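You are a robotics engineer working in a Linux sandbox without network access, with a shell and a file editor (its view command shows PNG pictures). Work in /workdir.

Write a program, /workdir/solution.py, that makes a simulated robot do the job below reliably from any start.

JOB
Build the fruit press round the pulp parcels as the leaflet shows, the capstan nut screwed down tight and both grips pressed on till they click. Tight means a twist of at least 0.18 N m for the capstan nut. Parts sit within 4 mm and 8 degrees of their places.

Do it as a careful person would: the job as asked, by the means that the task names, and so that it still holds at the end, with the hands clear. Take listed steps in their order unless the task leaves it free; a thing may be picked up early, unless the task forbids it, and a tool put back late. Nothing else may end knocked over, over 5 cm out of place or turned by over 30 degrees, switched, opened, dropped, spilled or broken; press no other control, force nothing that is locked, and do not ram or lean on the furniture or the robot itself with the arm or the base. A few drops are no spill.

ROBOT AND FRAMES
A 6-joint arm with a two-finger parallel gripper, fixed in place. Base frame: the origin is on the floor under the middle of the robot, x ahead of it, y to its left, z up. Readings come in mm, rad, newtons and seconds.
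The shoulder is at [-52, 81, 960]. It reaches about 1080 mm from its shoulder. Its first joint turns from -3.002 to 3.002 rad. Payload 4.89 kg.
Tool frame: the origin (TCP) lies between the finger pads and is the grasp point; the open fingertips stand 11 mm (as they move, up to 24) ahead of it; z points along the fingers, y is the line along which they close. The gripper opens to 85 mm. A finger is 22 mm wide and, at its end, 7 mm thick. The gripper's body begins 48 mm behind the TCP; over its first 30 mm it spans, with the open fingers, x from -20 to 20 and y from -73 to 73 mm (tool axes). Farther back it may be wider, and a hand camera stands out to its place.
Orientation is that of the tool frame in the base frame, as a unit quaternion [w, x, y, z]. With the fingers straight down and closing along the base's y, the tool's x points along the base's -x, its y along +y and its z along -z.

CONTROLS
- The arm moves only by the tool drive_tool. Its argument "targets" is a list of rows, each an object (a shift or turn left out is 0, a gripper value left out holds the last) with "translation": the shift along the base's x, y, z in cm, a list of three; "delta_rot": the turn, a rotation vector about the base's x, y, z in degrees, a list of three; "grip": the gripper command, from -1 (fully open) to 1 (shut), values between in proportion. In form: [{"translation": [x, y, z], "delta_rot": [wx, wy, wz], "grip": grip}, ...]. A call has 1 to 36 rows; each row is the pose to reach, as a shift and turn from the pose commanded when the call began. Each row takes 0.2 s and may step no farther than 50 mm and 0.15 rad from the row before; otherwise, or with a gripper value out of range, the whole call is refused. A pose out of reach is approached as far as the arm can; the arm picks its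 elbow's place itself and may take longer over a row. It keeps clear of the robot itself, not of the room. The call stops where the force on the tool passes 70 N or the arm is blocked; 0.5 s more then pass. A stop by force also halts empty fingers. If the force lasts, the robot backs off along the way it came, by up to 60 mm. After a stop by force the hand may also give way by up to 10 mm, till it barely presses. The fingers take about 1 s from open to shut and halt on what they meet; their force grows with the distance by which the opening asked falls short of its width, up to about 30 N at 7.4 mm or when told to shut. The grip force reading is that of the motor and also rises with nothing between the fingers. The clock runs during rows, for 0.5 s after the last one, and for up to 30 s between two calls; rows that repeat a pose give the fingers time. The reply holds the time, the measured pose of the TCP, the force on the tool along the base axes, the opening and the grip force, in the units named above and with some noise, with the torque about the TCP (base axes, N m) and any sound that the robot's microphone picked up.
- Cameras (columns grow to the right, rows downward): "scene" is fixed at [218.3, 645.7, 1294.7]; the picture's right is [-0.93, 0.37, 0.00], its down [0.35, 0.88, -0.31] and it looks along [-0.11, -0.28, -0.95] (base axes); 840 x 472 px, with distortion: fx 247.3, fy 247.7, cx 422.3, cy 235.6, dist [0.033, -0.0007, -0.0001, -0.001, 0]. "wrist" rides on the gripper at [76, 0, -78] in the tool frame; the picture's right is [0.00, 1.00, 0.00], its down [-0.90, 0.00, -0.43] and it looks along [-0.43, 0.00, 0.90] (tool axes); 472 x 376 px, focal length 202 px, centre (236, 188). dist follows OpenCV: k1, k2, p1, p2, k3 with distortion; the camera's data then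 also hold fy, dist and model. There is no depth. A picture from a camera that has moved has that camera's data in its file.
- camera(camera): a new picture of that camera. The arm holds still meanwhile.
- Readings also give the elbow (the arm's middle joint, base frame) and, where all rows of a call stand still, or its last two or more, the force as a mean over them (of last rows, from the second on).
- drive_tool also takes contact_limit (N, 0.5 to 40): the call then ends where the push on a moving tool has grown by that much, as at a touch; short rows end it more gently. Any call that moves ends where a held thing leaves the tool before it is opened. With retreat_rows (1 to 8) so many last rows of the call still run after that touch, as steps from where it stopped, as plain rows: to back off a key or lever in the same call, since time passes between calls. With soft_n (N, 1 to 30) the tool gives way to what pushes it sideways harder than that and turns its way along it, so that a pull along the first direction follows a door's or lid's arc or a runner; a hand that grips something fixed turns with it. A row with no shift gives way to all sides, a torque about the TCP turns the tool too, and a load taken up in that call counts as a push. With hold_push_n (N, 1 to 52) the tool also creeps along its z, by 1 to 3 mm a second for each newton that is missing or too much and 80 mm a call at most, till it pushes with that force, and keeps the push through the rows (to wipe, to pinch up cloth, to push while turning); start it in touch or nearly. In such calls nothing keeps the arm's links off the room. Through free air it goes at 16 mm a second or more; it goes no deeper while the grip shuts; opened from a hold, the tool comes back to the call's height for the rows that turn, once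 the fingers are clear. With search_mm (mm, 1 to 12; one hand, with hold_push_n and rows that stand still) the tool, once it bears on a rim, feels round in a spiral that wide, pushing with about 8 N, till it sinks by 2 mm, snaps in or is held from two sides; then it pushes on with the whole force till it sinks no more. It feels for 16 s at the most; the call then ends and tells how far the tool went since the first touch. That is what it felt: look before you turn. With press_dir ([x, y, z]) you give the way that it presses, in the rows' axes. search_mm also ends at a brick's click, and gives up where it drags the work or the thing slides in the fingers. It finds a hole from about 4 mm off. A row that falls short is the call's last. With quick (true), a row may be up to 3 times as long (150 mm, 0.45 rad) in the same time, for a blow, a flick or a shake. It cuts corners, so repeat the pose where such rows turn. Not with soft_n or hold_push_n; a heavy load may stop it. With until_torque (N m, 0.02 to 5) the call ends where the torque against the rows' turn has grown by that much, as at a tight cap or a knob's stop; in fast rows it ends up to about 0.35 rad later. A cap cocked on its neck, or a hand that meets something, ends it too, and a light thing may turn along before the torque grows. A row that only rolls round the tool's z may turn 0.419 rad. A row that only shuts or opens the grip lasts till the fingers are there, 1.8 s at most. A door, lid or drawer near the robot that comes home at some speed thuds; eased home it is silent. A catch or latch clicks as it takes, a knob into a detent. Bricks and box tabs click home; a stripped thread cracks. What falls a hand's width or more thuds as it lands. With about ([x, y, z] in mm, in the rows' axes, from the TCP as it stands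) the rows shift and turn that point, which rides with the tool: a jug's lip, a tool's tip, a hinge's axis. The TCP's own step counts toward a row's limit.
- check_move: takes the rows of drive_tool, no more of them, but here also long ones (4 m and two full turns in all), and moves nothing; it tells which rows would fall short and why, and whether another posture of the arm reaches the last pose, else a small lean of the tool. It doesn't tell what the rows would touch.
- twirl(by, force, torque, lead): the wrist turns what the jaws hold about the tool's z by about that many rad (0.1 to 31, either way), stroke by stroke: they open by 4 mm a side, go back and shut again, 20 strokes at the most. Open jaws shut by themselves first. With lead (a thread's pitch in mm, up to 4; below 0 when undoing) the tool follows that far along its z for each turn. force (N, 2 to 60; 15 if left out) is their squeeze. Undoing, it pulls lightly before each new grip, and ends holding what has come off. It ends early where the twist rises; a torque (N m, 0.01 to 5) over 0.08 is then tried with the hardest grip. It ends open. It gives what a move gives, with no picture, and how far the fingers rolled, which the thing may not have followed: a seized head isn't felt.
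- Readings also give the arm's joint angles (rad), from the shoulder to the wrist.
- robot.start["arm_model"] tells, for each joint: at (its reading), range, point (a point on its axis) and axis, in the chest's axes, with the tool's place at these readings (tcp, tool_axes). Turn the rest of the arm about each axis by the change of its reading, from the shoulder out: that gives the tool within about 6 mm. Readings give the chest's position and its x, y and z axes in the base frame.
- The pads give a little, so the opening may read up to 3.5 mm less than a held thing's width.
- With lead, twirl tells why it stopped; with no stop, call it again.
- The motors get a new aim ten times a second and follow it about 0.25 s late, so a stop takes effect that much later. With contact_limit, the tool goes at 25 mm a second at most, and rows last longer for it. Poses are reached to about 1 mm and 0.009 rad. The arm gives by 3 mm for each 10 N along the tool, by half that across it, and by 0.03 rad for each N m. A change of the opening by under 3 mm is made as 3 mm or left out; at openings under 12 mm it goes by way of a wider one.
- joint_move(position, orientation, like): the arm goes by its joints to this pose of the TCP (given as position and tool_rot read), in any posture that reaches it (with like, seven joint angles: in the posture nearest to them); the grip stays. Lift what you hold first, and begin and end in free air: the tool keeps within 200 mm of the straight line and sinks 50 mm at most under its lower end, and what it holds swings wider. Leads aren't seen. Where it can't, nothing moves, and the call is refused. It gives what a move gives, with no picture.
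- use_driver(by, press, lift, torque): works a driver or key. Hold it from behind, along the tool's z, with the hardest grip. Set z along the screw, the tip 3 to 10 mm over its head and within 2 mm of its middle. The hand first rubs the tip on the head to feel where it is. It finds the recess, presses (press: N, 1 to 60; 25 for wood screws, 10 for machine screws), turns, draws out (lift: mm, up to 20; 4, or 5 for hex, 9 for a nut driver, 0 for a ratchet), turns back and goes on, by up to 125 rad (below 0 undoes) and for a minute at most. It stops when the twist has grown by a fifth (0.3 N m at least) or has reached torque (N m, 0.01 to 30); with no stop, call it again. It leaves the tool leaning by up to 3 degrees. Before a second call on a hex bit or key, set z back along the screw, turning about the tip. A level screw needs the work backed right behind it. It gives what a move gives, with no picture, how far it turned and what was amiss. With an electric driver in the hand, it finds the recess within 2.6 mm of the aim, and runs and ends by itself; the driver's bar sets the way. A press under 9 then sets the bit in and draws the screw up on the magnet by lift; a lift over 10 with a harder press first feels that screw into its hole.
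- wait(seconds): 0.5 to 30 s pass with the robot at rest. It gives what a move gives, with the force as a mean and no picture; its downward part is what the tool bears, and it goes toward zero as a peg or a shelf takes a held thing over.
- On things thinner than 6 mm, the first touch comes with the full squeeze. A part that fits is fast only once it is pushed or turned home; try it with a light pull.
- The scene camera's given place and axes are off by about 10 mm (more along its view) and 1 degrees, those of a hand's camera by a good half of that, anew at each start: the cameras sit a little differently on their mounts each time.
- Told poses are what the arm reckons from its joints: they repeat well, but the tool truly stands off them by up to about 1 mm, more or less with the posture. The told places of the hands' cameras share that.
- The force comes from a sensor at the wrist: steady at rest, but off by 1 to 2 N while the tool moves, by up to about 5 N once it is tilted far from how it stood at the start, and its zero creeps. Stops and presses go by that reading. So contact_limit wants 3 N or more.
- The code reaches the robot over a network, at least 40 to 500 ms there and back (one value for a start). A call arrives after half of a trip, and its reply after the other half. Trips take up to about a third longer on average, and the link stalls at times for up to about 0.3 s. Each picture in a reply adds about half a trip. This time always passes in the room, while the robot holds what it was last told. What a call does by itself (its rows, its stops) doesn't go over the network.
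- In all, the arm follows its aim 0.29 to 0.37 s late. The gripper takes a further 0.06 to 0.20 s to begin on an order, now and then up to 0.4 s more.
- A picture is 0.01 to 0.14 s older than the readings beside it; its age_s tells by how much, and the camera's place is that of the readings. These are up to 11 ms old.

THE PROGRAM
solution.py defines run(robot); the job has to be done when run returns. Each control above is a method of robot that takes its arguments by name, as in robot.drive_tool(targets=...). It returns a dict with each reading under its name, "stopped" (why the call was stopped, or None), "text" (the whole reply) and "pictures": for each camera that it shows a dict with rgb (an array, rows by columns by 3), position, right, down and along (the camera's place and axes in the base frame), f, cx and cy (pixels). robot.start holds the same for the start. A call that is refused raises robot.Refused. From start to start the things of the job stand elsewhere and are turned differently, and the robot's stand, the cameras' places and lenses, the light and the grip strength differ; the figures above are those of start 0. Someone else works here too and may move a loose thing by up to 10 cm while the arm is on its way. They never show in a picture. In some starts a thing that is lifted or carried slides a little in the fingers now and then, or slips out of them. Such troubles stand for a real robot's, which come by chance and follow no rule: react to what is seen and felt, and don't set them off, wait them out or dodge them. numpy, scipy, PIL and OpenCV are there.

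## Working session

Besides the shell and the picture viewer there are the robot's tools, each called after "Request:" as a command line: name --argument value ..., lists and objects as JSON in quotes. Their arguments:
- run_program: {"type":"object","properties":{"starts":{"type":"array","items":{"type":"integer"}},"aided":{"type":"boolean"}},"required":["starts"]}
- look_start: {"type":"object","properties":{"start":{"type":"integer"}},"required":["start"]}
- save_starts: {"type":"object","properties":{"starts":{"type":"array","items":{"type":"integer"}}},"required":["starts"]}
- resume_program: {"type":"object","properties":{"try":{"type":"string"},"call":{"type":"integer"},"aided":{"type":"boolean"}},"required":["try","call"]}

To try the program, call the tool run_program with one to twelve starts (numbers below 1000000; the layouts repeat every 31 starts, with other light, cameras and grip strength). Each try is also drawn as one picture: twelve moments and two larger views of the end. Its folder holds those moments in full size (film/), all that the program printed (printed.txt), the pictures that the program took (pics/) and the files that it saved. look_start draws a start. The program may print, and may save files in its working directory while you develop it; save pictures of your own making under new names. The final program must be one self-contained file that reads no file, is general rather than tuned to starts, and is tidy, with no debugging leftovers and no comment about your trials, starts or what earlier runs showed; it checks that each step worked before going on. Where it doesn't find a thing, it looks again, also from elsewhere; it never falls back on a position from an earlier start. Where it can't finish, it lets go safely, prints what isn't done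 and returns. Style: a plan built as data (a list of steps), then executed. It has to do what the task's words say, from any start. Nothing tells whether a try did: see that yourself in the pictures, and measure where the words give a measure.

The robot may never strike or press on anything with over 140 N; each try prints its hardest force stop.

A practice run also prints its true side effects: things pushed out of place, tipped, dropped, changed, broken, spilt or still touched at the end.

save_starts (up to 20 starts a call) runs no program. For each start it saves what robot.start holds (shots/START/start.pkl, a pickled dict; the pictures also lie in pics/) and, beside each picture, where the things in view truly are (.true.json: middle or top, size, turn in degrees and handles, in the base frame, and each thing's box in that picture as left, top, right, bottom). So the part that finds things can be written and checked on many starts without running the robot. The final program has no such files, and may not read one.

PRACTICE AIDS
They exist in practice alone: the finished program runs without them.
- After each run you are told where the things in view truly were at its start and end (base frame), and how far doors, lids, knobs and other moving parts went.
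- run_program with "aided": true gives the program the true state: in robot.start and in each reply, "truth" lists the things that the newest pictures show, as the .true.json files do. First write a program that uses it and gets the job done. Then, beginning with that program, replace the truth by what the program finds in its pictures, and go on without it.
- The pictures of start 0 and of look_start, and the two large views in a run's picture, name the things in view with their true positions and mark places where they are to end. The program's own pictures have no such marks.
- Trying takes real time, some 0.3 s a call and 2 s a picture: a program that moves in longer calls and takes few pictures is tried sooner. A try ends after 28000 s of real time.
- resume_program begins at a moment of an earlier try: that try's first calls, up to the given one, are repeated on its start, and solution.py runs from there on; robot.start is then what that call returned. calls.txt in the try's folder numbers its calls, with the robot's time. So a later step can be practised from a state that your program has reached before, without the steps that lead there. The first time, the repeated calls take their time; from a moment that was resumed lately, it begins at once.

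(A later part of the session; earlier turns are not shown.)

```bash
cd /workdir && cat src/e_*.py; sed -n 1,200p src/f_*.py
```

```text
# ---------------------------------------------------------------- the arm

SHOULDER = np.array([60.0, 0.0, 960.0])
UPPER_ARM, FOREARM, WRIST_SIDE, WRIST_LINK, TOOL_LENGTH = 425.0, 392.0, 134.0, 100.0, 242.0
ROLL_LIMIT, FARTHEST = 2.92, 1150.0
FINGERS_DOWN = turn(y=np.pi)


class Trouble(Exception):
    """A step can't be done."""


class Setback(Trouble):
    """Something went wrong that another go may mend."""


def wrist_axes(position, pointing):
    """The wrist's centre, the axis of the lifting joints and the wrist's middle link, for a TCP and finger direction."""
    centre = position - TOOL_LENGTH * pointing
    x, y, _ = centre - SHOULDER
    swivel = np.arctan2(y, x) - np.arcsin(min(1.0, WRIST_SIDE / np.hypot(x, y)))
    side = np.array([-np.sin(swivel), np.cos(swivel), 0.0])
    link = np.cross(pointing, side)
    return centre, side, link / norm(link)


class Posture:
    """How the arm stands, elbow up, with the tool at a pose."""

    def __init__(self, tool):
        centre, side, link = wrist_axes(tool[:3, 3], tool[:3, 2])
        wrist = centre - WRIST_LINK * link - WRIST_SIDE * side
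        span = norm(wrist - SHOULDER)
        self.roll = np.arctan2(np.cross(-link, tool[:3, 0]) @ tool[:3, 2], -link @ tool[:3, 0])
        self.slack = UPPER_ARM + FOREARM - span
        self.possible = self.slack > 2.5 and span > 260 and abs(self.roll) < ROLL_LIMIT and abs(tool[:3, 2] @ side) < 0.86
        out = (wrist - SHOULDER) / span
        ahead = (span ** 2 + UPPER_ARM ** 2 - FOREARM ** 2) / (2 * span)
        elbow = SHOULDER + ahead * out + np.sqrt(max(0.0, UPPER_ARM ** 2 - ahead ** 2)) * np.cross(out, side)
        corner = wrist + WRIST_SIDE * side
        self.links = [(elbow + 7 * side, wrist + 7 * side, 40), (wrist - 13 * side, corner, 42), (corner - 20 * link, centre, 42),
                      (elbow, elbow + 160 * side, 65)]


def bearing(point):
    return np.arctan2(point[1] - SHOULDER[1], point[0] - SHOULDER[0])


def distance_out(point):
    return norm(np.asarray(point)[:2] - SHOULDER[:2])


def polar(angle, radius, z):
    return np.array([SHOULDER[0] + radius * np.cos(angle), radius * np.sin(angle), z])


def hand_pose(point, yaw, tilt=0.0):
    """The tool at a point, its camera on the side away from yaw, its fingers tilted towards yaw."""
    return shift(*point) @ turn(z=yaw) @ turn(y=-tilt) @ FINGERS_DOWN


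def raised(pose, by):
    return shift(z=by) @ pose


def within_reach(pose):
    """The pose, drawn in towards the robot as far as it has to be."""
    for _ in range(12):
        lack = 2.7 - Posture(pose).slack
        if lack < 0.1:
            break
        pose = shift(*(SHOULDER - polar(bearing(pose[:3, 3]), lack, SHOULDER[2]))) @ pose
    return pose


def path(start, end, step=45.0):
    """Poses from start to end that swing round the robot and keep the last joint within its range."""
    ends = [np.array([bearing(pose[:3, 3]), distance_out(pose[:3, 3]), pose[2, 3], *pose[:3, 2], Posture(pose).roll])
            for pose in (start, end)]

    def at(share):
        blend = ends[0] + share * (ends[1] - ends[0])
        pose = shift(*polar(*blend[:3]))
        pointing = blend[3:6] / norm(blend[3:6])
        link = wrist_axes(pose[:3, 3], pointing)[2]
        pose[:3, :3] = np.c_[-link, np.cross(link, pointing), pointing]
        return within_reach(pose @ turn(z=blend[6]))

    probes = [at(share) for share in np.linspace(0, 1, 9)]
    rows = 8 * max(max(norm(a[:3, 3] - b[:3, 3]) / step, norm(rotvec(inverse(a) @ b)) / 0.125)
                   for a, b in zip(probes, probes[1:]))
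    count = max(1, int(np.ceil(rows)))
    return [at((i + 1) / count) for i in range(count)]


class Arm:
    """The robot's controls in terms of poses, with the latest readings."""

    def __init__(self, robot):
        self.robot = robot
        self.mount_error, self.clicks, self.dropped = np.eye(4), 0, False
        self.read(robot.start)
        self.aim, self.doubt, self.asked_opening = self.tool, 1.0, self.opening
        self.mounts = [inverse(self.tool) @ View(robot.start["pictures"]["wrist"], self.tool, self.opening).told]

    def read(self, reply):
        w, x, y, z = reply["tool_rot"]
        self.tool = shift(*reply["position"])
        self.tool[:3, :3] = Rotation.from_quat([x, y, z, w]).as_matrix()
        self.opening, self.stopped = reply["opening"], reply.get("stopped")
        self.clicks += bool(re.search(r"heard:.*(snap|click)", reply.get("text", "")))
        self.dropped |= "left the tool" in (self.stopped or "")

    @property
    def gripping(self):
        return self.opening > self.asked_opening + 2.5

    @property
    def mount(self):
        """The camera's told pose in the tool frame, averaged to get rid of the readings' rounding."""
        return mean_pose(self.mounts)

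    def look(self):
        view = View(self.robot.camera(camera="wrist")["pictures"]["wrist"], self.tool, self.opening)
        if len(self.mounts) < 20:
            self.mounts.append(inverse(self.tool) @ view.told)
        self.tool = view.tool = view.told @ inverse(self.mount)
        view.camera = view.told @ self.mount_error
        return view

    def follow(self, poses, opening=None, **options):
        """Drives through the poses; tells whether it got to the last one."""
        for first in range(0, len(poses), 36):
            batch = poses[first:first + 36]
            rows = [{"translation": ((pose[:3, 3] - self.aim[:3, 3]) / 10).tolist(),
                     "delta_rot": (rotvec(pose @ inverse(self.aim)) / DEG).tolist()} for pose in batch]
            if opening is not None:
                rows[0]["grip"], self.asked_opening = float(np.clip(1 - opening / 42.5, -1, 1)), opening
            try:
                self.read(self.robot.drive_tool(targets=rows, **options))
            except self.robot.Refused as refusal:
                raise Setback(f"a move was refused: {refusal}") from refusal
            if self.stopped:
                self.forget_aim(batch[0] if norm(rotvec(inverse(batch[0]) @ batch[-1])) < 0.02 else self.tool)
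                return False
            self.aim = batch[-1]
        return True

    def forget_aim(self, turned_like=None):
        """After a stop, takes the measured place for the commanded one."""
        self.aim, self.doubt = (self.tool if turned_like is None else turned_like).copy(), 4.0
        self.aim[:3, 3] = self.tool[:3, 3]

    def move(self, *targets, opening=None, step=45.0):
        """Goes through free air to each target in turn."""
        poses = [self.aim]
        for target in targets:
            poses += path(poses[-1], target, step)
        if not self.follow(poses[1:], opening):
            raise Setback("the arm was stopped: " + self.stopped)
        gain = max(0.15, self.doubt / (self.doubt + 1))
        offset = inverse(self.aim) @ self.tool
        self.aim, self.doubt = self.aim @ twist(gain * np.r_[offset[:3, 3], rotvec(offset)]), gain

    def feel(self, target, limit, slow_start=0.0, slow_end=6.0):
        """Goes straight to the target, slowest at both ends; tells whether something pushed back on the way."""
        start, length = self.aim, norm(target[:3, 3] - self.aim[:3, 3])
        change, done, poses = rotvec(target @ inverse(start)), 0.0, []
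        while done < length or not poses:
            done += 1.5 if done < slow_start or done > length - slow_end - 5 else 5.0
            share = min(1.0, done / max(length, 1e-6))
            poses.append(turn(*share * change) @ start)
            poses[-1][:3, 3] = start[:3, 3] + share * (target[:3, 3] - start[:3, 3])
        return not self.follow(poses, contact_limit=limit)

    def press_down(self, force, **options):
        """Bears down with this force for a second, or for as long as a search takes."""
        before = self.aim
        self.follow([before] * 5, hold_push_n=force, press_dir=[0, 0, -1], **options)
        self.forget_aim(before)

    def twirl(self, **options):
        """Turns what is between the fingers; tells whether it got tight."""
        self.read(self.robot.twirl(**options))
        self.asked_opening = self.opening
        self.forget_aim()
        return "torque" in (self.stopped or "")

    def set_opening(self, opening):
        self.follow([self.aim], opening)

    def rest(self):
        self.read(self.robot.wait(seconds=0.5))

    def aimed_at(self, point, yaw, elevation, distance):
        """The tool pose from which the camera looks at the point, towards yaw and down by the elevation."""
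        camera = shift(*point) @ turn(z=yaw) @ turn(y=elevation + np.pi / 2) @ turn(z=np.pi / 2) @ shift(z=-distance)
        return camera @ inverse(self.mount)


# ---------------------------------------------------------------- grasps and free room

def along(*offsets):
    return [(shift(x=x), 0.04 * abs(x)) for x in offsets]


STAVES = {k: shift(y=-40) @ turn(z=STAVE * k * DEG) @ shift(y=64.3) for k in range(-3, 4)}
# Where a part is held: its width there, the lowest and highest level for the pads, and the places with their costs.
HOLDS = {
    "disc": (24.8, 9.0, 36.0, along(0)),
    "parcel": (41.0, 30.0, 58.0, along(0, 12, -12, 24, -24, 27, -27)),
    "half": (10.0, 66.0, 85.0, [(STAVES[k], 1.5 * k * k) for k in range(-2, 3)]),
    "staple": (34.6, 35.5, 50.0, [(turn(z=np.pi / 2), 0.0)]),
    "board": (16.2, 14.0, 30.0, along(0, 12, -12, 24, -24)),
    "block": (24.0, 9.0, 24.0, along(0, 12, -12, 25, -25, 30, -30)),
    "plate": (31.8, 7.7, 18.0, along(0)),
    "nut": (29.4, 12.7, 28.0, along(0)),
    "grip": (23.4, 3.0, 18.0, [(inverse(LYING["grip"]) @ shift(y=-8) @ turn(z=np.pi / 2), 0.0)]),
}
# Where a part that has fallen can be pinched: a point between the pads, the closing direction and the width.
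PINCHES = {
    "disc": [((0, 0, 22), LEFT, 24.8), ((48, 0, 1.75), UP, 3.5)],
    "parcel": [((x, -1, z), LEFT, 41.0) for x in (0, 22, -22) for z in (16, 42)]
    + [((x, y, 29), UP, 58.0) for x, y in ((0, 7), (0, -8), (28, -6), (-28, -6))],
    "half": [(stave[:3, 3] + z * UP, stave[:3, 1], 10.0) for stave in STAVES.values() for z in (10, 42, 75)],
    "staple": [((0, 0, 42), AHEAD, 34.6), ((0, 0, 42), LEFT, 7.2)],
    "board": [((x, 0, 22), LEFT, 16.2) for x in (0, 32, -32)] + [((x, 0, 5.7), LEFT, 56.0) for x in (10, -10)]
    + [((x, y, 5.7), UP, 11.5) for x, y in ((0, 21), (25, -20), (-25, -20), (46, -20), (-46, -20))] + [((0, 0, 17.5), UP, 35.0)],
    "block": [((x, 0, 12), closing, 23.7) for x in (0, 20, -20, 35, -35) for closing in (LEFT, UP)],
    "plate": [((0, 0, 12.5), LEFT, 31.8), ((33, 0, 3), UP, 5.9), ((24, 0, 3), LEFT, 80.0)],
    "nut": [((0, 0, 18), LEFT, 29.4), ((0, 0, 14), UP, 28.0)] + [((x, 0, 5), LEFT, 21.6) for x in (PIN_X, -PIN_X)]
    + [((x, 0, 5), closing, width) for x in (31, -31) for closing, width in ((LEFT, 13.8), (UP, ARM_TOP))],
    "grip": [((0, 0, 29), LEFT, 23.4), ((0, 0, 20.6), UP, 41.3)],
}
TILTS = (0, 14, -14, 28, -28, 38, -38, 46, -46, 55, -55)
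PICK_PLAY, RELEASE_PLAY = 15.0, 8.0
LIFTS = (0, 12, 28, 50, 80, 120)
LEVELS = (22, 45, 75, 105, 145, 185, 230, 290)
STRAIGHT_UP = np.zeros(3)
SLIGHT_LEAN, SLANTS = 20 * DEG, (10, -10, 20, -20, 30, -30)
SLIDE, SWINGS = 55.0, np.array([25, -25, 45, -45, 70, -70]) * DEG

# A way to handle a part: the hand takes it at source @ grasp, coming from the offset back, and brings it to the target.
Move = namedtuple("Move", "cost thing grasp width source target back", defaults=(np.inf,) + (None,) * 5 + (STRAIGHT_UP,))
# A stroke of the shut fingers along the poses of the way, which leaves a part at about the target.
Push = namedtuple("Push", "cost thing way target")


def cheapest(moves):
    return min(moves, key=lambda move: move.cost, default=Move())


def opened(width, play=PICK_PLAY):
    return min(85.0, width + play)


@lru_cache(maxsize=None)
def pad_corners(opening):
    return np.vstack(hand_solids(opening)[:2])


def tip_at(opening):
    return pad_corners(opening)[:, 2].max()


def lowest(tool, opening):
    """The height of the fingertips."""
    return apply(tool, pad_corners(opening))[:, 2].min()


@lru_cache(maxsize=None)
def grasps_of(kind):
    """The usual ways to hold a part, each as a cost, a tool pose in the part's frame and a width."""
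    width, low, top, places = HOLDS[kind]
    tip, grasps = tip_at(width), []
    for tilt in TILTS:
        pose = hand_pose((0, 0, 0), 0.0, tilt * DEG)
        pad = apply(pose, [(x, 0, tip - z) for x in range(-11, 12, 2) for z in range(0, 39, 2)])
        lift = (low + 5 if kind == "half" and abs(tilt) > 30 else low) - pad[:, 2].min()
        touching = pad[pad[:, 2] + lift <= top, 0]
        pose = shift(-(touching.min() + touching.max()) / 2, 0, lift) @ pose
        sides = (0,) if kind in SYMMETRY and kind not in LYING else (0, np.pi)
        grasps += [(cost + abs(tilt) / 25 + 0.3 * (tilt < 0), place @ turn(z=side) @ pose, width)
                   for place, cost in places for side in sides]
    return grasps


def pinches_of(thing, table, slants=(0,)):
    """The ways to pinch a part just as it lies, in the same form; the closing direction may slant by some degrees."""
    grasps, skin = [], apply(thing.pose, thing.shape.skin)
    for pose, (point, closing, width), slant in itertools.product(alike(thing.kind, thing.pose)[::2], PINCHES[thing.kind], slants):
        cost = 0.03 * norm(point - thing.shape.centre_of_mass) + 3 * (width < 8) + abs(slant) / 6
        point, closing, tip = apply(pose, point), pose[:3, :3] @ closing, tip_at(width)
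        if slant and abs(closing[2]) > 0.5:
            continue
        closing = apply(turn(*slant * DEG * unit(np.cross(closing, UP))), closing)
        corners = np.vstack([hand_bulk(round(opening)).corners for opening in (width, opened(width))])
        upward = (UP - closing * closing[2]) / max(0.05, 1 - closing[2] ** 2)
        for side, angle, deep in itertools.product((1, -1), np.arange(0, 360, 15) * DEG, (9, 16)):
            tool = shift(*point) @ inverse(levelling(side * closing)) @ turn(x=np.pi / 2) @ turn(y=angle) @ shift(z=deep - tip)
            tool = shift(*upward * max(0, table + 2.3 - apply(tool, corners)[:, 2].min())) @ tool
            x, _, z = apply(inverse(tool), point)
            inset = min(11 - abs(x), tip - z)
            if tool[2, 2] < -0.25 and inset > -1 and awkwardness(tool) < np.inf:
                x, y, z = apply(inverse(tool), skin).T
                between = y[(np.abs(x) < 11) & (z < tip) & (z > tip - 38) & (np.abs(y) < width / 2 + 15)]
                low, high = (between.min(), between.max()) if slant and len(between) else (-width / 2, width / 2)
                grasps.append((cost + max(0, 10 - inset) / 4, inverse(thing.pose) @ tool @ shift(y=(low + high) / 2), high - low))
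    return [entry for entry in grasps if entry[2] <= 80]


class Bulk:
    """Convex solids in one frame, packed for quick distance checks."""

    def __init__(self, solids):
        faces = [faces_of(solid) for solid in solids]
        self.starts = np.cumsum([0] + [len(some) for some in faces[:-1]])
        self.faces, self.corners = np.vstack(faces), np.vstack(solids)

    def distances(self, points):
        return np.maximum.reduceat(points @ self.faces[:, :3].T + self.faces[:, 3], self.starts, 1).min(0)


@lru_cache(maxsize=None)
def hand_bulk(opening):
    return Bulk(hand_solids(opening))


@lru_cache(maxsize=None)
def part_bulk(kind):
    return Bulk(SHAPES[kind].solids)


def awkwardness(tool):
    """A cost for the arm's posture at this tool pose, infinite where it can't work there."""
    posture = Posture(tool)
    if not posture.possible or abs(posture.roll) > ROLL_LIMIT - 0.15 or tool[2, 2] > 0.01:
        return np.inf
    slack = min(posture.slack, Posture(raised(tool, 45)).slack)
    if slack < 6:
        return np.inf
    out, aside, _ = turn(z=-bearing(tool[:3, 3]))[:3, :3] @ tool[:3, 2]
    return max(0, 30 - slack) / 15 + 4 * max(0, tool[2, 2] + 0.5) + 3 * max(0, -out) + abs(aside) + abs(posture.roll) / 8


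def way_out(pose, back):
    """Poses on the way back by this offset and then up."""
    sideways = [shift(*share * back) @ pose for share in (0, 0.2, 0.45, 0.7) if back.any()]
    return sideways + [raised(shift(*back) @ pose, lift) for lift in LIFTS]


def withdrawal(tool):
    """The offset by which the hand draws back after letting go: level, where a finger lies under the part."""
    slant = abs(tool[2, 1])
    return STRAIGHT_UP if slant < 0.12 else -45 * unit(tool[:3, 2] * (1, 1, slant < 0.6))


class Room:
    """The free room above the table, over the area that the parts are spread on."""

    def __init__(self, table, area, footprint, things):
        self.table, self.area, self.footprint, self.things = table, area, footprint, things
        self.clouds = [apply(thing.pose, thing.shape.skin) for thing in things]
        self.lows, self.highs = (np.array([pick(cloud, 0) for cloud in self.clouds]) for pick in (np.min, np.max))
        self.coarse = np.vstack([cloud[::9] for cloud in self.clouds])

    def only(self, things):
        return Room(self.table, self.area, self.footprint, things)

    def along_with(self, thing):
        return self.only(self.things + [thing])

    def gaps(self, pose, bulk):
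        """How far each of the bulk's solids stays from the things."""
        corners = apply(pose, bulk.corners)
        low, high = corners.min(0) - 16, corners.max(0) + 16
        close = [self.clouds[i] for i in np.flatnonzero(((self.highs > low) & (self.lows < high)).all(1))]
        points = np.vstack(close + [high])
        points = apply(inverse(pose), points[((points >= low) & (points <= high)).all(1)])
        within = ((points > bulk.corners.min(0) - 16) & (points < bulk.corners.max(0) + 16)).all(1)
        return bulk.distances(np.vstack([points[within], (0, 0, 1000)]))

    def arm_is_clear(self, tool, overhang=215.0):
        """Whether the arm's links miss the things and the table and stay about over the area."""
        for start, end, radius in Posture(tool).links:
            share = np.clip((self.coarse - start) @ (end - start) / ((end - start) @ (end - start)), 0, 1)
            if (min(norm(self.coarse - start - share[:, None] * (end - start)).min(),
                    start[2] - self.table - 8, end[2] - self.table - 8) < radius + 8
                    or depth_outside([self.area], start[None, :2])[0] > overhang):
                return False
        return True

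    def crowding(self, tool, opening, least=2.0, back=STRAIGHT_UP):
        """A cost for how near the hand comes to things at this pose and on its way out, infinite where it is too near."""
        bulk, drawn = hand_bulk(round(opening)), shift(*back) @ tool
        heights = apply(tool, bulk.corners)[:, 2] - self.table
        if (heights.min() < least or heights[bulk.corners[:, 2] < -45].min() < 8 or not self.arm_is_clear(tool)
                or (back.any() and not (Posture(drawn).possible and self.arm_is_clear(drawn)))):
```

```bash
cd /workdir && sed -n 201,410p src/f_*.py; cat src/g_*.py
```

```text
            return np.inf
        gaps = np.inf
        for pose in way_out(tool, back):
            gaps = np.minimum(gaps, self.gaps(pose, bulk))
            if gaps[:2].min() < least or gaps[2:].min() < 2 * least:
                return np.inf
        return (np.maximum(0, 12 - gaps) ** 2).sum() / 36

    def easiest(self, poses, grasp, opening, bound=np.inf, least=2.0):
        """The cost and the part's pose among these at which the grasp is the easiest, the fingers closing level."""
        ranked = [(awkwardness(pose @ grasp), pose) for pose in poses if abs((pose @ grasp)[2, 1]) < 0.12]
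        best = (bound, None)
        for cost, pose in sorted(ranked, key=lambda entry: entry[0]):
            if cost < best[0]:
                cost += self.crowding(pose @ grasp, opening, least)
                best = (cost, pose) if cost < best[0] else best
        return best if best[1] is not None else (np.inf, None)

    def route(self, start, goal, bulk, loaded):
        """Poses on a clear way from start to goal; a load stays as low as it can."""
        poses = [start] + path(start, goal, 30)
        bottoms = [apply(pose, bulk.corners)[:, 2].min() - self.table for pose in poses]
        needs = []
        for index, (pose, bottom) in enumerate(zip(poses, bottoms)):
            least = max(bottom, 105) if not loaded else 0 if 0 < index < len(poses) - 1 else bottom
            for level in np.unique(np.maximum(LEVELS, least)):
                lifted = within_reach(raised(pose, level - bottom))
                if self.gaps(lifted, bulk).min() > 14 and self.arm_is_clear(raised(lifted, -6), np.inf):
                    break
            needs.append(level)
        levels = [min(max(needs[:index + 2]), max(needs[max(0, index - 1):])) for index in range(len(poses))]
        return [within_reach(raised(pose, level - bottom)) for pose, level, bottom in zip(poses, levels, bottoms)] + [goal]

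    def open_points(self, tree):
        """Points on the table within the footprint, the roomiest and handiest first."""
        points = np.array([polar(angle, radius, 0)[:2] for radius in range(500, 860, 15)
                           for angle in np.arange(-np.pi, np.pi, 15 / radius)])
        points, taken = points[depth_outside([self.footprint], points) < 0], []
        rooms = np.minimum(tree.query(points)[0], 35 - depth_outside([self.footprint], points))
        for point in points[np.argsort(np.maximum(0, norm(points - SHOULDER[:2]) - 720) / 6 - rooms)]:
            if len(taken) < 14 and all(norm(point - other) > 40 for other in taken):
                taken.append(point)
        return taken

    @cached_property
    def clearings(self):
        """Open points, each with the room round it."""
        tree = cKDTree(self.coarse[:, :2])
        return [(point, tree.query(point)[0]) for point in self.open_points(tree)]

    def free_spots(self, kind, shunned=np.zeros((0, 2))):
        """Poses for a part on the free table top, the roomiest first."""
        tree, poses = cKDTree(np.vstack([self.coarse[:, :2], shunned])), []
        for point, yaw in itertools.product(self.open_points(tree), np.arange(0, 360, 20) * DEG):
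            pose = shift(*point, self.table) @ turn(z=yaw) @ lying(kind)
            outline = apply(pose, SHAPES[kind].points)[:, :2]
            room = tree.query(outline)[0].min()
            if room > 14 and depth_outside([self.footprint], outline).max() < 0:
                poses.append((room, pose))
        return [pose for _, pose in sorted(poses, key=lambda entry: -entry[0])]


# ---------------------------------------------------------------- ways to move a part

def best_transfer(room, thing, targets, grasps):
    """The easiest way to move a part to one of the target poses with a single grasp."""
    best = Move()
    for cost, grasp, width in sorted(grasps, key=lambda entry: entry[0]):
        taking, source = room.easiest(alike(thing.kind, thing.pose), grasp, opened(width), best.cost - cost)
        if source is not None:
            leaving, target = room.easiest(targets or [source], grasp, opened(width, RELEASE_PLAY), best.cost - cost - taking)
            if target is not None:
                best = Move(cost + taking + leaving, thing, grasp, width, source, target)
    return best


def best_detour(room, thing, grasps, spots, targets=(), onward=()):
    """The easiest way to move a part to one of the spots, from where it can go on to one of the targets, if any."""
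    grasps = [entry for entry in grasps if best_transfer(room, thing, None, [entry]).thing]
    onward = [entry for entry in onward if room.easiest(targets, entry[1], opened(entry[2], RELEASE_PLAY))[1] is not None]
    moves = []
    for spot in spots if grasps and (onward or not targets) else ():
        there = best_transfer(room, thing, alike(thing.kind, spot), grasps)
        rest = best_transfer(room, Thing(thing.kind, spot), targets, onward).cost if there.thing and targets else 0
        if there.cost + rest < np.inf:
            moves.append(there._replace(cost=there.cost + rest + gap(spot, thing.pose) / 150))
        if len(moves) == 10:
            break
    return cheapest(moves)


@lru_cache(maxsize=None)
def tipping(kind):
    """Directions in a part that may point up when it is let go, with how far it then leans at rest, and costs."""
    ups = np.vstack([rests_of(kind), directions(1500)])
    rests = SHAPES[kind].settle(ups)
    leans = np.min([np.abs(np.arccos(np.clip(rests @ flip[2, :3], -1, 1)) - np.arccos(lying(kind)[2, 2]))
                    for flip in [np.eye(4)] + FLIPS.get(kind, [])], 0)
    margins = np.arccos(np.where(leans > leans[:, None] + 0.5, ups @ ups.T, -1).max(1).clip(-1, 1))
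    costs = 9 * leans + 3 * norm(ups - rests) + 12 * np.maximum(0, 0.5 - margins)
    return ups[margins > 0.14], leans[margins > 0.14], costs[margins > 0.14]


def best_attitude(kind, grasp, width):
    """How to hold a part over the table so that it drops nearest to upright: a cost, its lean at rest and its pose."""
    ups, leans, costs = tipping(kind)
    hand = hand_bulk(round(opened(width, RELEASE_PLAY))).corners
    floors = (apply(grasp, hand) @ ups.T - np.where(hand[:, 2:] < -45, 9, 3.5)).min(0)
    bottoms = (SHAPES[kind].hull @ ups.T).min(0)
    drops, closing, pointing = np.maximum(0, bottoms - floors), ups @ grasp[:3, 1], ups @ grasp[:3, 2]
    costs = costs + drops * (0.2 + 0.5 * np.abs(closing)) + 2 * np.abs(closing) + 4 * np.maximum(0, pointing + 0.6)
    costs[(pointing > -0.3) | (drops > 30)] = np.inf
    best = costs.argmin()
    x, y, _ = apply(levelling(ups[best]), SHAPES[kind].middle)
    return costs[best], leans[best], shift(-x, -y, -min(bottoms[best], floors[best])) @ levelling(ups[best])


def best_release(room, thing, grasp, width):
    """A cost and the pose in which to let a part go; one that can't be stood up better is turned round instead."""
    cost, lean, attitude = best_attitude(thing.kind, grasp, width)
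    ranked = []
    for (point, free), yaw in itertools.product(room.clearings[:10], np.arange(0, 360, 20) * DEG):
        pose = shift(*point, room.table) @ turn(z=yaw) @ attitude
        turned = heading(pose @ inverse(thing.pose)) - bearing(point) + bearing(thing.middle)
        ranked.append((awkwardness(pose @ grasp) + max(0, thing.shape.radius + 30 - free) / 8 + gap(pose, thing.pose) / 250
                       + max(0, distance_out(point) - 720) / 80
                       + (lean > max(0.5, thing.lean - 0.5)) * 2 * (1 + np.cos(turned)), pose))
    for effort, pose in sorted(ranked, key=lambda entry: entry[0]) if cost < np.inf else ():
        if effort < np.inf and room.gaps(pose, part_bulk(thing.kind)).min() > 8:
            effort += room.crowding(pose @ grasp, opened(width, RELEASE_PLAY), back=withdrawal(pose @ grasp))
            if effort < np.inf:
                return cost + effort, pose
    return np.inf, None


def best_pinch(room, thing, pinches, targets=()):
    """The easiest way to get a fallen part to one of the targets, or else to stand it up on the table."""
    crowded, ranked, moves = room.along_with(thing), [], []
    for cost, grasp, width in pinches:
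        cost += awkwardness(thing.pose @ grasp)
        leaving = min(awkwardness(pose @ grasp) for pose in targets) if targets else best_attitude(thing.kind, grasp, width)[0]
        ranked.append((cost + leaving, cost, grasp, width))
    for _, cost, grasp, width in sorted((entry for entry in ranked if entry[0] < np.inf), key=lambda entry: entry[0]):
        tool = thing.pose @ grasp
        for back in (STRAIGHT_UP, -45 * tool[:3, 2], 4 * UP - 90 * unit(tool[:3, 2] * (1, 1, 0))):
            taking = crowded.crowding(tool, opened(width), 1.5, back)
            if taking < np.inf and all(room.gaps(pose, part_bulk(thing.kind)).min() > -4 for pose in way_out(thing.pose, back)):
                leaving, target = (room.easiest(targets, grasp, opened(width, RELEASE_PLAY)) if targets
                                   else best_release(room, thing, grasp, width))
                if target is not None:
                    moves.append(Move(cost + taking + leaving, thing, grasp, width, thing.pose, target, back))
                break
        if len(moves) == 8:
            break
    return cheapest(moves)


def pad_gaps(thing, pose, tool):
    """How far the shut pads, and the rest of the hand, stay from a part at this pose."""
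    gaps = hand_bulk(0).distances(apply(inverse(tool) @ pose, thing.shape.skin[::3]))
    return gaps[:2].min(), gaps[2:].min()


def easiest_stroke(room, thing, point, onward, changes):
    """The easiest way to push a part at this point and in this direction through these changes of its pose."""
    crowded, target, tools = room.along_with(thing), changes[-1] @ thing.pose, []
    for yaw, tilt, roll in itertools.product(range(-75, 76, 15), (0, 14, 24, 33, 41, 48, 55), (0, 90, -90)):
        tool = hand_pose(point, bearing(point) + yaw * DEG, tilt * DEG) @ turn(z=roll * DEG) @ shift(z=-tip_at(0))
        tool = raised(tool, room.table + 4 - lowest(tool, 0))
        tools.append((awkwardness(tool) + abs(roll) / 90, tool))
    for cost, tool in sorted((entry for entry in tools if entry[0] < np.inf), key=lambda entry: entry[0]):
        if tool[:3, 2] @ onward < -0.1 or not room.arm_is_clear(shift(*-25 * onward) @ tool):
            continue
        starts = (shift(*-offset * onward) @ tool for offset in range(10, 130, 3))
        start = next((pose for pose in starts if min(pad_gaps(thing, thing.pose, pose)) > 6), None)
        if start is None:
            continue
        touch = apply(start, (0, 0, tip_at(0))) + 7 * onward
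        way = [start] + [shift(*apply(change, touch) - touch + 7 * onward) @ start for change in changes]
        pads_first = all(np.diff(pad_gaps(thing, *pair))[0] > 1 for pair in ((thing.pose, start), (target, way[-1])))
        if pads_first and awkwardness(way[-1]) < np.inf:
            cost += sum(room.crowding(pose, 0) for pose in way[7::6])
            cost += crowded.crowding(start, 0) if cost < np.inf else 0
            if cost < np.inf:
                return Push(cost, thing, way, target)
    return Move()


def best_push(room, thing):
    """The easiest stroke that slides a part, or swings it round, to where it is easier to take."""
    middle, shares = thing.middle * (1, 1, 0), np.linspace(0, 1, 13)
    outline = apply(thing.pose, thing.shape.hull) * (1, 1, 0) - middle
    length = np.linalg.svd(outline, full_matrices=False)[2][0]
    strokes, pushes = [], []
    for lever in np.outer((0.65, -0.65), length * np.abs(outline @ length).max()):
        strokes.append((middle, unit(lever), [shift(*share * SLIDE * unit(lever)) for share in shares]))
        strokes += [(middle + lever, np.sign(swing) * np.cross(UP, unit(lever)),
                     [about(middle - 0.6 * lever, turn(z=share * swing)) for share in shares]) for swing in SWINGS]
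    for point, onward, changes in strokes:
        there = Thing(thing.kind, changes[-1] @ thing.pose)
        stroke = easiest_stroke(room, thing, point, onward, changes)
        if stroke.thing and depth_outside([room.footprint], there.middle[None, :2])[0] < 25:
            squeeze = max(0, 8 - min(room.gaps(change @ thing.pose, part_bulk(thing.kind)).min() for change in changes[4::4]))
            taking = (best_transfer(room, there, None, grasps_of(thing.kind)) if thing.lean < SLIGHT_LEAN
                      else best_pinch(room, there, pinches_of(there, room.table)))
            pushes.append(stroke._replace(cost=stroke.cost + squeeze + min(25, taking.cost)))
    return cheapest(pushes)


# ---------------------------------------------------------------- what the robot knows of the table

LOOSE_KINDS = ["disc", "rack", "plate", "nut"] + 2 * ["parcel", "half", "board", "block", "grip"]
TABLE_GUESS = 740.0
# The middle of the pads in the tool frame, and the same with z along the camera's line of sight.
PADS = shift(z=14.0)
SIGHT = PADS @ turn(y=-40 * DEG)


class Scene:
    """The press, the loose parts and the obstacles, kept up to date from the wrist camera."""

    def __init__(self, arm):
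        self.arm, self.finder = arm, Finder(TABLE_GUESS, np.zeros(2))
        self.press, self.loose, self.obstacles, self.lost = [], [], [], []
        self.held, self.hold = None, None
        self.area = self.footprint = None
        self.press_astray = False

    @property
    def axis(self):
        """The pan's pose, which is the frame of the whole press."""
        return self.press[0].pose

    def things(self, without=None):
        return [thing for thing in self.press + self.loose + self.obstacles if thing not in (without, self.held)]

    def room(self, without=None):
        return Room(self.finder.table, self.area, self.footprint, self.things(without))

    def bulk(self, opening):
        if self.held is None:
            return hand_bulk(round(opening))
        return Bulk(hand_solids(opening) + [apply(self.hold, self.held.shape.corners)])

    def go(self, goal, opening=None, high=False):
        """Travels clear of everything to the goal."""
        bulk = self.bulk(max(self.arm.opening, opening or 0))
        way = self.room().route(self.arm.aim, goal, bulk, self.held is not None and not high)
        if opening is not None and opening > self.arm.opening + 3:
            self.arm.move(way.pop(0))
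        self.arm.move(*way, opening=opening, step=45.0 if self.held is None else 32.0)

    def overlook(self, point, aside=0.0, near=250.0, steep=68):
        """Takes a picture of the point from above."""
        room, bulk = self.room(), self.bulk(85.0)
        for distance, elevation, yaw in itertools.product((near, near + 70, near + 150), (steep, 55, 45), (0, 30, -30, 70, -70)):
            pose = self.arm.aimed_at(point, bearing(point) + aside + yaw * DEG, elevation * DEG, distance)
            if Posture(pose).possible and room.gaps(pose, bulk).min() > 15 and room.arm_is_clear(pose):
                self.go(pose, None if self.held else 85.0)
                return self.arm.look()
        return self.overlook(point + (SHOULDER - point) * (0.06, 0.06, 0), aside, near, steep)

    # The press

    def over_press(self, point):
        return norm(point[:2] - self.axis[:2, 3]) < 100 and point[2] > self.axis[2, 3] + FLOOR - 5

    def on_press(self, kind):
        return [thing for thing in self.press if thing.kind == kind]

    def add_to_press(self, thing, place):
        thing.place = place
        self.loose.remove(thing)
        self.press.append(thing)

    def frame(self, carrier):
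        """The frame for the places on the parts of this kind, which follows them where they sit a little off."""
        return mean_pose([thing.pose @ inverse(thing.place) for thing in self.on_press(carrier)])

    def spot_pan(self):
        """Looks round until the pan shows; gives its rough pose."""
        ahead = bearing(self.arm.tool[:3, 3])
        for aside in np.array([0, -35, 35, -70, 70]) * DEG:
            self.arm.move(hand_pose(polar(ahead + aside, 520, 1150), ahead + aside, 10 * DEG), opening=85.0)
            view = self.arm.look()
            self.finder = Finder(TABLE_GUESS, table_tint(view))
            for spot in self.finder.likely_spots([view], "pan", polar(ahead + aside, 700, 0), 600, 2):
                if abs(wrap(bearing(spot) - ahead - aside)) < 40 * DEG:
                    self.arm.move(within_reach(self.arm.aimed_at(spot, bearing(spot), 72 * DEG, 370)))
                    view = self.arm.look()
                    self.finder = Finder(TABLE_GUESS, table_tint(view))
                    for pan in self.finder.find([view], "pan", spot, 150, 1):
                        return pan.pose
        raise Trouble("the pan was not found")

    def measure_pan(self, rough):
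        """Looks at the pan from all round, which also tells how the camera sits; gives the pictures."""
        centre, views = rough[:3, 3] + 86 * UP, []
        for yaw, elevation, distance in ((0, 45, 290), (-80, 62, 260), (-160, 75, 260), (0, 88, 260), (140, 72, 260), (70, 58, 260)):
            self.arm.move(within_reach(self.arm.aimed_at(centre, bearing(centre) + yaw * DEG, elevation * DEG, distance)))
            views.append(self.arm.look())

        def calibrate(kind, pose, error, reaches):
            def scene(x):
                return [(view, view.told @ error @ twist(x[:6]), SHAPES[kind], nudged(pose, *x[6:]), ()) for view in views]
            x, agreement, _ = fit_edges(scene, (6, 6, 6, 0.01, 0.01, 0.01, 10, 10, 4, 0.05), reaches)
            return nudged(pose, *x[6:]), error @ twist(x[:6]), agreement

        pose, error, _ = calibrate("bowl", rough, np.eye(4), (18, 15, 12, 10, 8, 6, 4, 3, 2))
        self.finder = Finder(pose[2, 3], np.median([table_tint(view) for view in views], 0))
        spout = apply(pose, [prism(arc(radius, -90, 267, 120), 57) for radius in (106, 112, 118)])
        redness = self.finder.at_points(views, "pan", spout).mean(0)
        pose = pose @ turn(z=3 * DEG * sum(np.roll(redness, k) for k in range(-2, 3)).argmax())
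        pose, self.arm.mount_error, agreement = calibrate("pan", pose, error, (6, 4, 3, 2, 1.5, 1.5))
        if agreement < 0.5:
            raise Setback("the pan could not be measured")
        self.finder.table, self.press = pose[2, 3], [Thing("pan", pose)]
        return views

    def refit_press(self, view, spread=(1.5, 1.5, 0.4, 0.015), reaches=(4, 2.5, 1.5)):
        """Corrects the poses of the press and of each part on it from a picture; tells whether it may still be there."""
        load = [(self.held.shape, view.tool @ self.hold)] if self.held else []

        def poses(x):
            change, own = nudged(self.axis, *x[:4]) @ inverse(self.axis), np.r_[0, 0, 0, x[4:]].reshape(-1, 3)
            return [nudged(change @ thing.pose, dx, dy, 0, yaw) for thing, (dx, dy, yaw) in zip(self.press, own)]

        def scene(x):
            placed = [(thing.shape, pose) for thing, pose in zip(self.press, poses(x))]
            return [(view, view.camera, *entry, [other for other in placed if other is not entry] + load) for entry in placed]

        x, agreement, count = fit_edges(scene, spread + (0.5, 0.5, 0.015) * (len(self.press) - 1), reaches)
        if agreement > 0.3:
            for thing, pose in zip(self.press, poses(x)):
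                thing.pose = pose
        return agreement > 0.22 or count < 100

    def follow_press(self):
        """Finds the press again after it has been moved."""
        for aside in np.array([0, 60, -60]) * DEG:
            view = self.overlook(self.axis[:3, 3] + FLOOR * UP, aside, 370)
            if self.refit_press(view):
                self.press_astray = False
                return
            for pan in self.finder.find([view], "pan", self.axis[:3, 3], 150, 1):
                turned = wrap(4 * (heading(pan.pose) - heading(self.axis))) / 4
                change = nudged(self.axis, *(pan.pose - self.axis)[:2, 3], 0, turned) @ inverse(self.axis)
                for thing in self.press:
                    thing.pose = change @ thing.pose
                self.refit_press(view, (6, 6, 0.4, 0.1), (10, 7, 4, 2.5, 1.5))
        raise Setback("the press was not found again")

    def refit_on_press(self, view, thing, starts=None, spread=(2.0, 2.0, 1.5, 0.04)):
        """Measures a part on the press; tells how well it fits the picture."""
        others = screens(self.things(thing))
        pose, agreement, _ = max((refine([view], thing.kind, start, spread, (6, 4, 2.5, 1.5), others)
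                                  for start in starts or [thing.pose]), key=lambda fit: fit[1])
        if agreement > 0.35:
            thing.pose = pose
        return agreement

    def refit_nut(self, view, nut):
        """Finds how the nut is turned and how high it stands on the spindle."""
        starts = [self.axis @ shift(z=nut.pose[2, 3] - self.axis[2, 3]) @ turn(z=yaw * DEG) for yaw in range(0, 180, 9)]
        return self.refit_on_press(view, nut, starts, (0.7, 0.7, 3.0, 0.15)) > 0.35

    # The loose parts

    def survey_views(self, rings):
        ahead, views = bearing(self.axis[:3, 3]), []
        for radius, tilt, angles in rings:
            for angle in ahead + np.array(angles) * DEG:
                pose = within_reach(hand_pose(polar(angle, radius, self.finder.table + 295), angle, tilt * DEG))
                self.go(pose, 85.0)
                views.append(self.arm.look())
        return views

    def take_stock(self, pan_views):
        """Finds the leaflet and all loose parts."""
        self.area = faces_of(arc(1200))
        views = self.survey_views(((640, -8, (38, 19, 0, -19, -38)), (860, -2, (-38, -19, 0, 19, 38))))
        self.finder.find_top(views, self.axis[:3, 3])
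        leaflet = self.finder.find_leaflet(views + pan_views, self.axis)
        self.obstacles = [leaflet] if leaflet else []
        found = self.pick_out(views, LOOSE_KINDS)
        if sum(thing.score > 0.8 for thing in found) < len(LOOSE_KINDS):
            views += self.survey_views(((750, 0, (48, 28, 9, -9, -28, -45)), (540, -14, (-35, 0, 35))))
            found = self.pick_out(views, LOOSE_KINDS)
        self.loose = [thing for thing in found if thing.kind != "rack"]
        for rack in [thing for thing in found if thing.kind == "rack"]:
            self.obstacles.append(Thing("holder", rack.pose))
            self.loose += [Thing("staple", rack.pose @ seat) for seat in RACK_SEATS]
        outlines = [apply(thing.pose, thing.shape.corners) for thing in found] + [apply(self.axis, ring(85, 0))]
        self.footprint = faces_of(np.vstack(outlines)[:, :2])
        self.area = faces_of(np.array([thing.middle for thing in found + self.press] + [SHOULDER])[:, :2])

    def pick_out(self, views, wanted, centre=None, span=700, without=None):
        centre = self.axis[:3, 3] if centre is None else centre
        candidates = [thing for kind in sorted(set(wanted)) for thing in self.finder.find(views, kind, centre, span)]
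        return choose(candidates, wanted, self.things(without))

    def recheck(self, view, thing):
        """Fits a loose part to a new picture; tells whether it may still be there."""
        others = screens(other for other in self.things(thing) if gap(other.pose, thing.pose) < 260)
        standing = thing.lean < 0.02
        spread = (5, 5, 0.5, 0.1) if standing else (2, 2, 0.5, 0.06, 0.03, 0.03)
        starts = [thing.pose @ change for change in [np.eye(4)] + LOOKALIKES.get(thing.kind, []) * standing]
        pose, agreement, count = max((refine([view], thing.kind, start, spread, (8, 5, 3, 2, 1.5), others) for start in starts),
                                     key=lambda fit: fit[1])
        if agreement > 0.45:
            thing.pose = pose
        return agreement > (0.45 if standing else 0.3) or count < 20

    def watch_neighbours(self, view, thing):
        """Follows up the parts round this one that are plainly no longer where they were."""
        for other in self.loose:
            if other is not thing and other.kind != "staple" and gap(other.pose, thing.pose) < 230:
                if self.finder.best_views([view], other.kind, other.middle) and self.finder.contrast(view, other.kind, other.pose) < 0.2:
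                    for seen in self.pick_out([view], [other.kind], other.middle, 130, other):
                        other.pose = seen.pose if seen.score > 0.85 else other.pose

    def mislay(self, thing):
        """Notes that the part has to be found anew."""
        for things in (self.press, self.loose):
            if thing in things:
                things.remove(thing)
                self.lost.append(thing)

    def parts(self, kind):
        """The loose parts of a kind that may be taken next; any that are missing are looked for first."""
        if self.press_astray:
            self.follow_press()
        while self.lost:
            self.seek(self.lost[0].kind, [self.lost[0].middle])
            self.lost.pop(0)
        if not any(thing.kind == kind for thing in self.loose):
            self.seek(kind, [])
        things = [thing for thing in self.loose if thing.kind == kind]
        return [thing for thing in things if self.over_press(thing.middle)] or things

    def look_for(self, kind, point):
        """The likeliest such part round the point, from three pictures and, if they leave a doubt, three closer ones."""
        point = np.array([*point[:2], self.finder.table + (100 if norm(point[:2] - self.axis[:2, 3]) < 100 else 20)])
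        views = [self.overlook(point, aside * DEG, 290, steep) for aside, steep in ((0, 68), (75, 55), (-75, 55))]
        if gap(shift(*point), self.axis) < 200:
            self.refit_press(views[0])
        thing = self.finder.find_fallen(views, kind, point, 240, self.things())
        if thing.score > 0.3 and (thing.score < 0.9 or norm(thing.middle[:2] - point[:2]) > 110):
            views = [self.overlook(thing.middle, aside * DEG, 230, steep) for aside, steep in ((0, 80), (110, 58), (-110, 58))]
            closer = self.finder.find_fallen(views, kind, thing.middle, 70, self.things())
            thing = closer if closer.score > thing.score - 0.1 else thing
        return thing, views[0]

    def hiding_places(self, kind):
        """Places all over the table that show the part's colour, then the places that the pan hides."""
        views = self.survey_views(((640, -8, (38, 13, -13, -38)), (860, -2, (-38, -13, 13, 38))))
        for view in views:
            self.finder.blank_out(view, kind, self.things())
        spots = self.finder.likely_spots(views, kind, self.axis[:3, 3], 700, 12, (6, 20, 45))
        yield from spots[depth_outside([self.footprint], spots[:, :2]) < 150][:4]
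        yield from apply(self.axis, prism(np.vstack([(0, 0), arc(120, 0, 270, 4)]), 0))

    def seek(self, kind, points):
        """Looks for a part round these points, then all over the table, whichever way it lies."""
        finds = []
        for point in itertools.chain(points, self.hiding_places(kind)):
            finds.append(self.look_for(kind, point))
            thing, view = max(finds, key=lambda find: find[0].score)
            if thing.score > max(0.6, 0.84 - 0.04 * len(finds)):
                self.loose.append(thing)
                self.watch_neighbours(view, thing)
                return
        raise Trouble(f"a {kind} was not found")

    # The part in the hand

    def refit_held(self, view):
        """Measures how the part sits in the fingers; tells whether it is there."""
        swivel = 0.08 if self.held.shape.radius < 35 else 0.03

        def fit(hold, reaches, depth=3.0, pitch=0.1):
            def moved(x):
                return SIGHT @ twist(x) @ inverse(SIGHT) @ hold
            x, agreement, _ = fit_edges(lambda x: [(view, view.camera, self.held.shape, view.tool @ moved(x), ())],
                                        (3, 0.6, depth, swivel, pitch, swivel), reaches)
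            return agreement, moved(x), x

        agreement, hold, x = fit(self.hold, (7, 5, 3, 2, 1.5))
        if agreement < 0.55:
            down = -view.tool[2, :3]
            changes = [shift(*drop * down) @ turn(y=pitch * DEG) for drop in (0, 7) for pitch in (0, 9, -9, 20, -20, 33, -33)]
            changes += [turn(*yaw * DEG * down) for yaw in (10, -10, 20, -20)]
            changes += [turn(*slant * DEG * unit(np.cross(LEFT, down))) for slant in SLANTS]
            changes += [turn(y=pitch * DEG) for pitch in (47, -47, 62, -62, 78, -78)]
            fits = [fit(PADS @ change @ inverse(PADS) @ self.hold, (14, 10, 7, 5, 3, 2, 1.5)) for change in changes]
            agreement, hold, _ = max([(agreement, hold, x)] + fits, key=lambda entry: entry[0])
        elif (np.abs(x[[0, 2, 4]]) < (1.5, 2.5, 0.05)).all():
            # It has not slid, so the grasp tells its distance and pitch better than the picture does.
            _, hold, _ = fit(self.hold, (4, 3, 2, 1.5), 0.35, 0.008)
        if agreement > 0.4:
            self.hold = hold
        return agreement > 0.4
```

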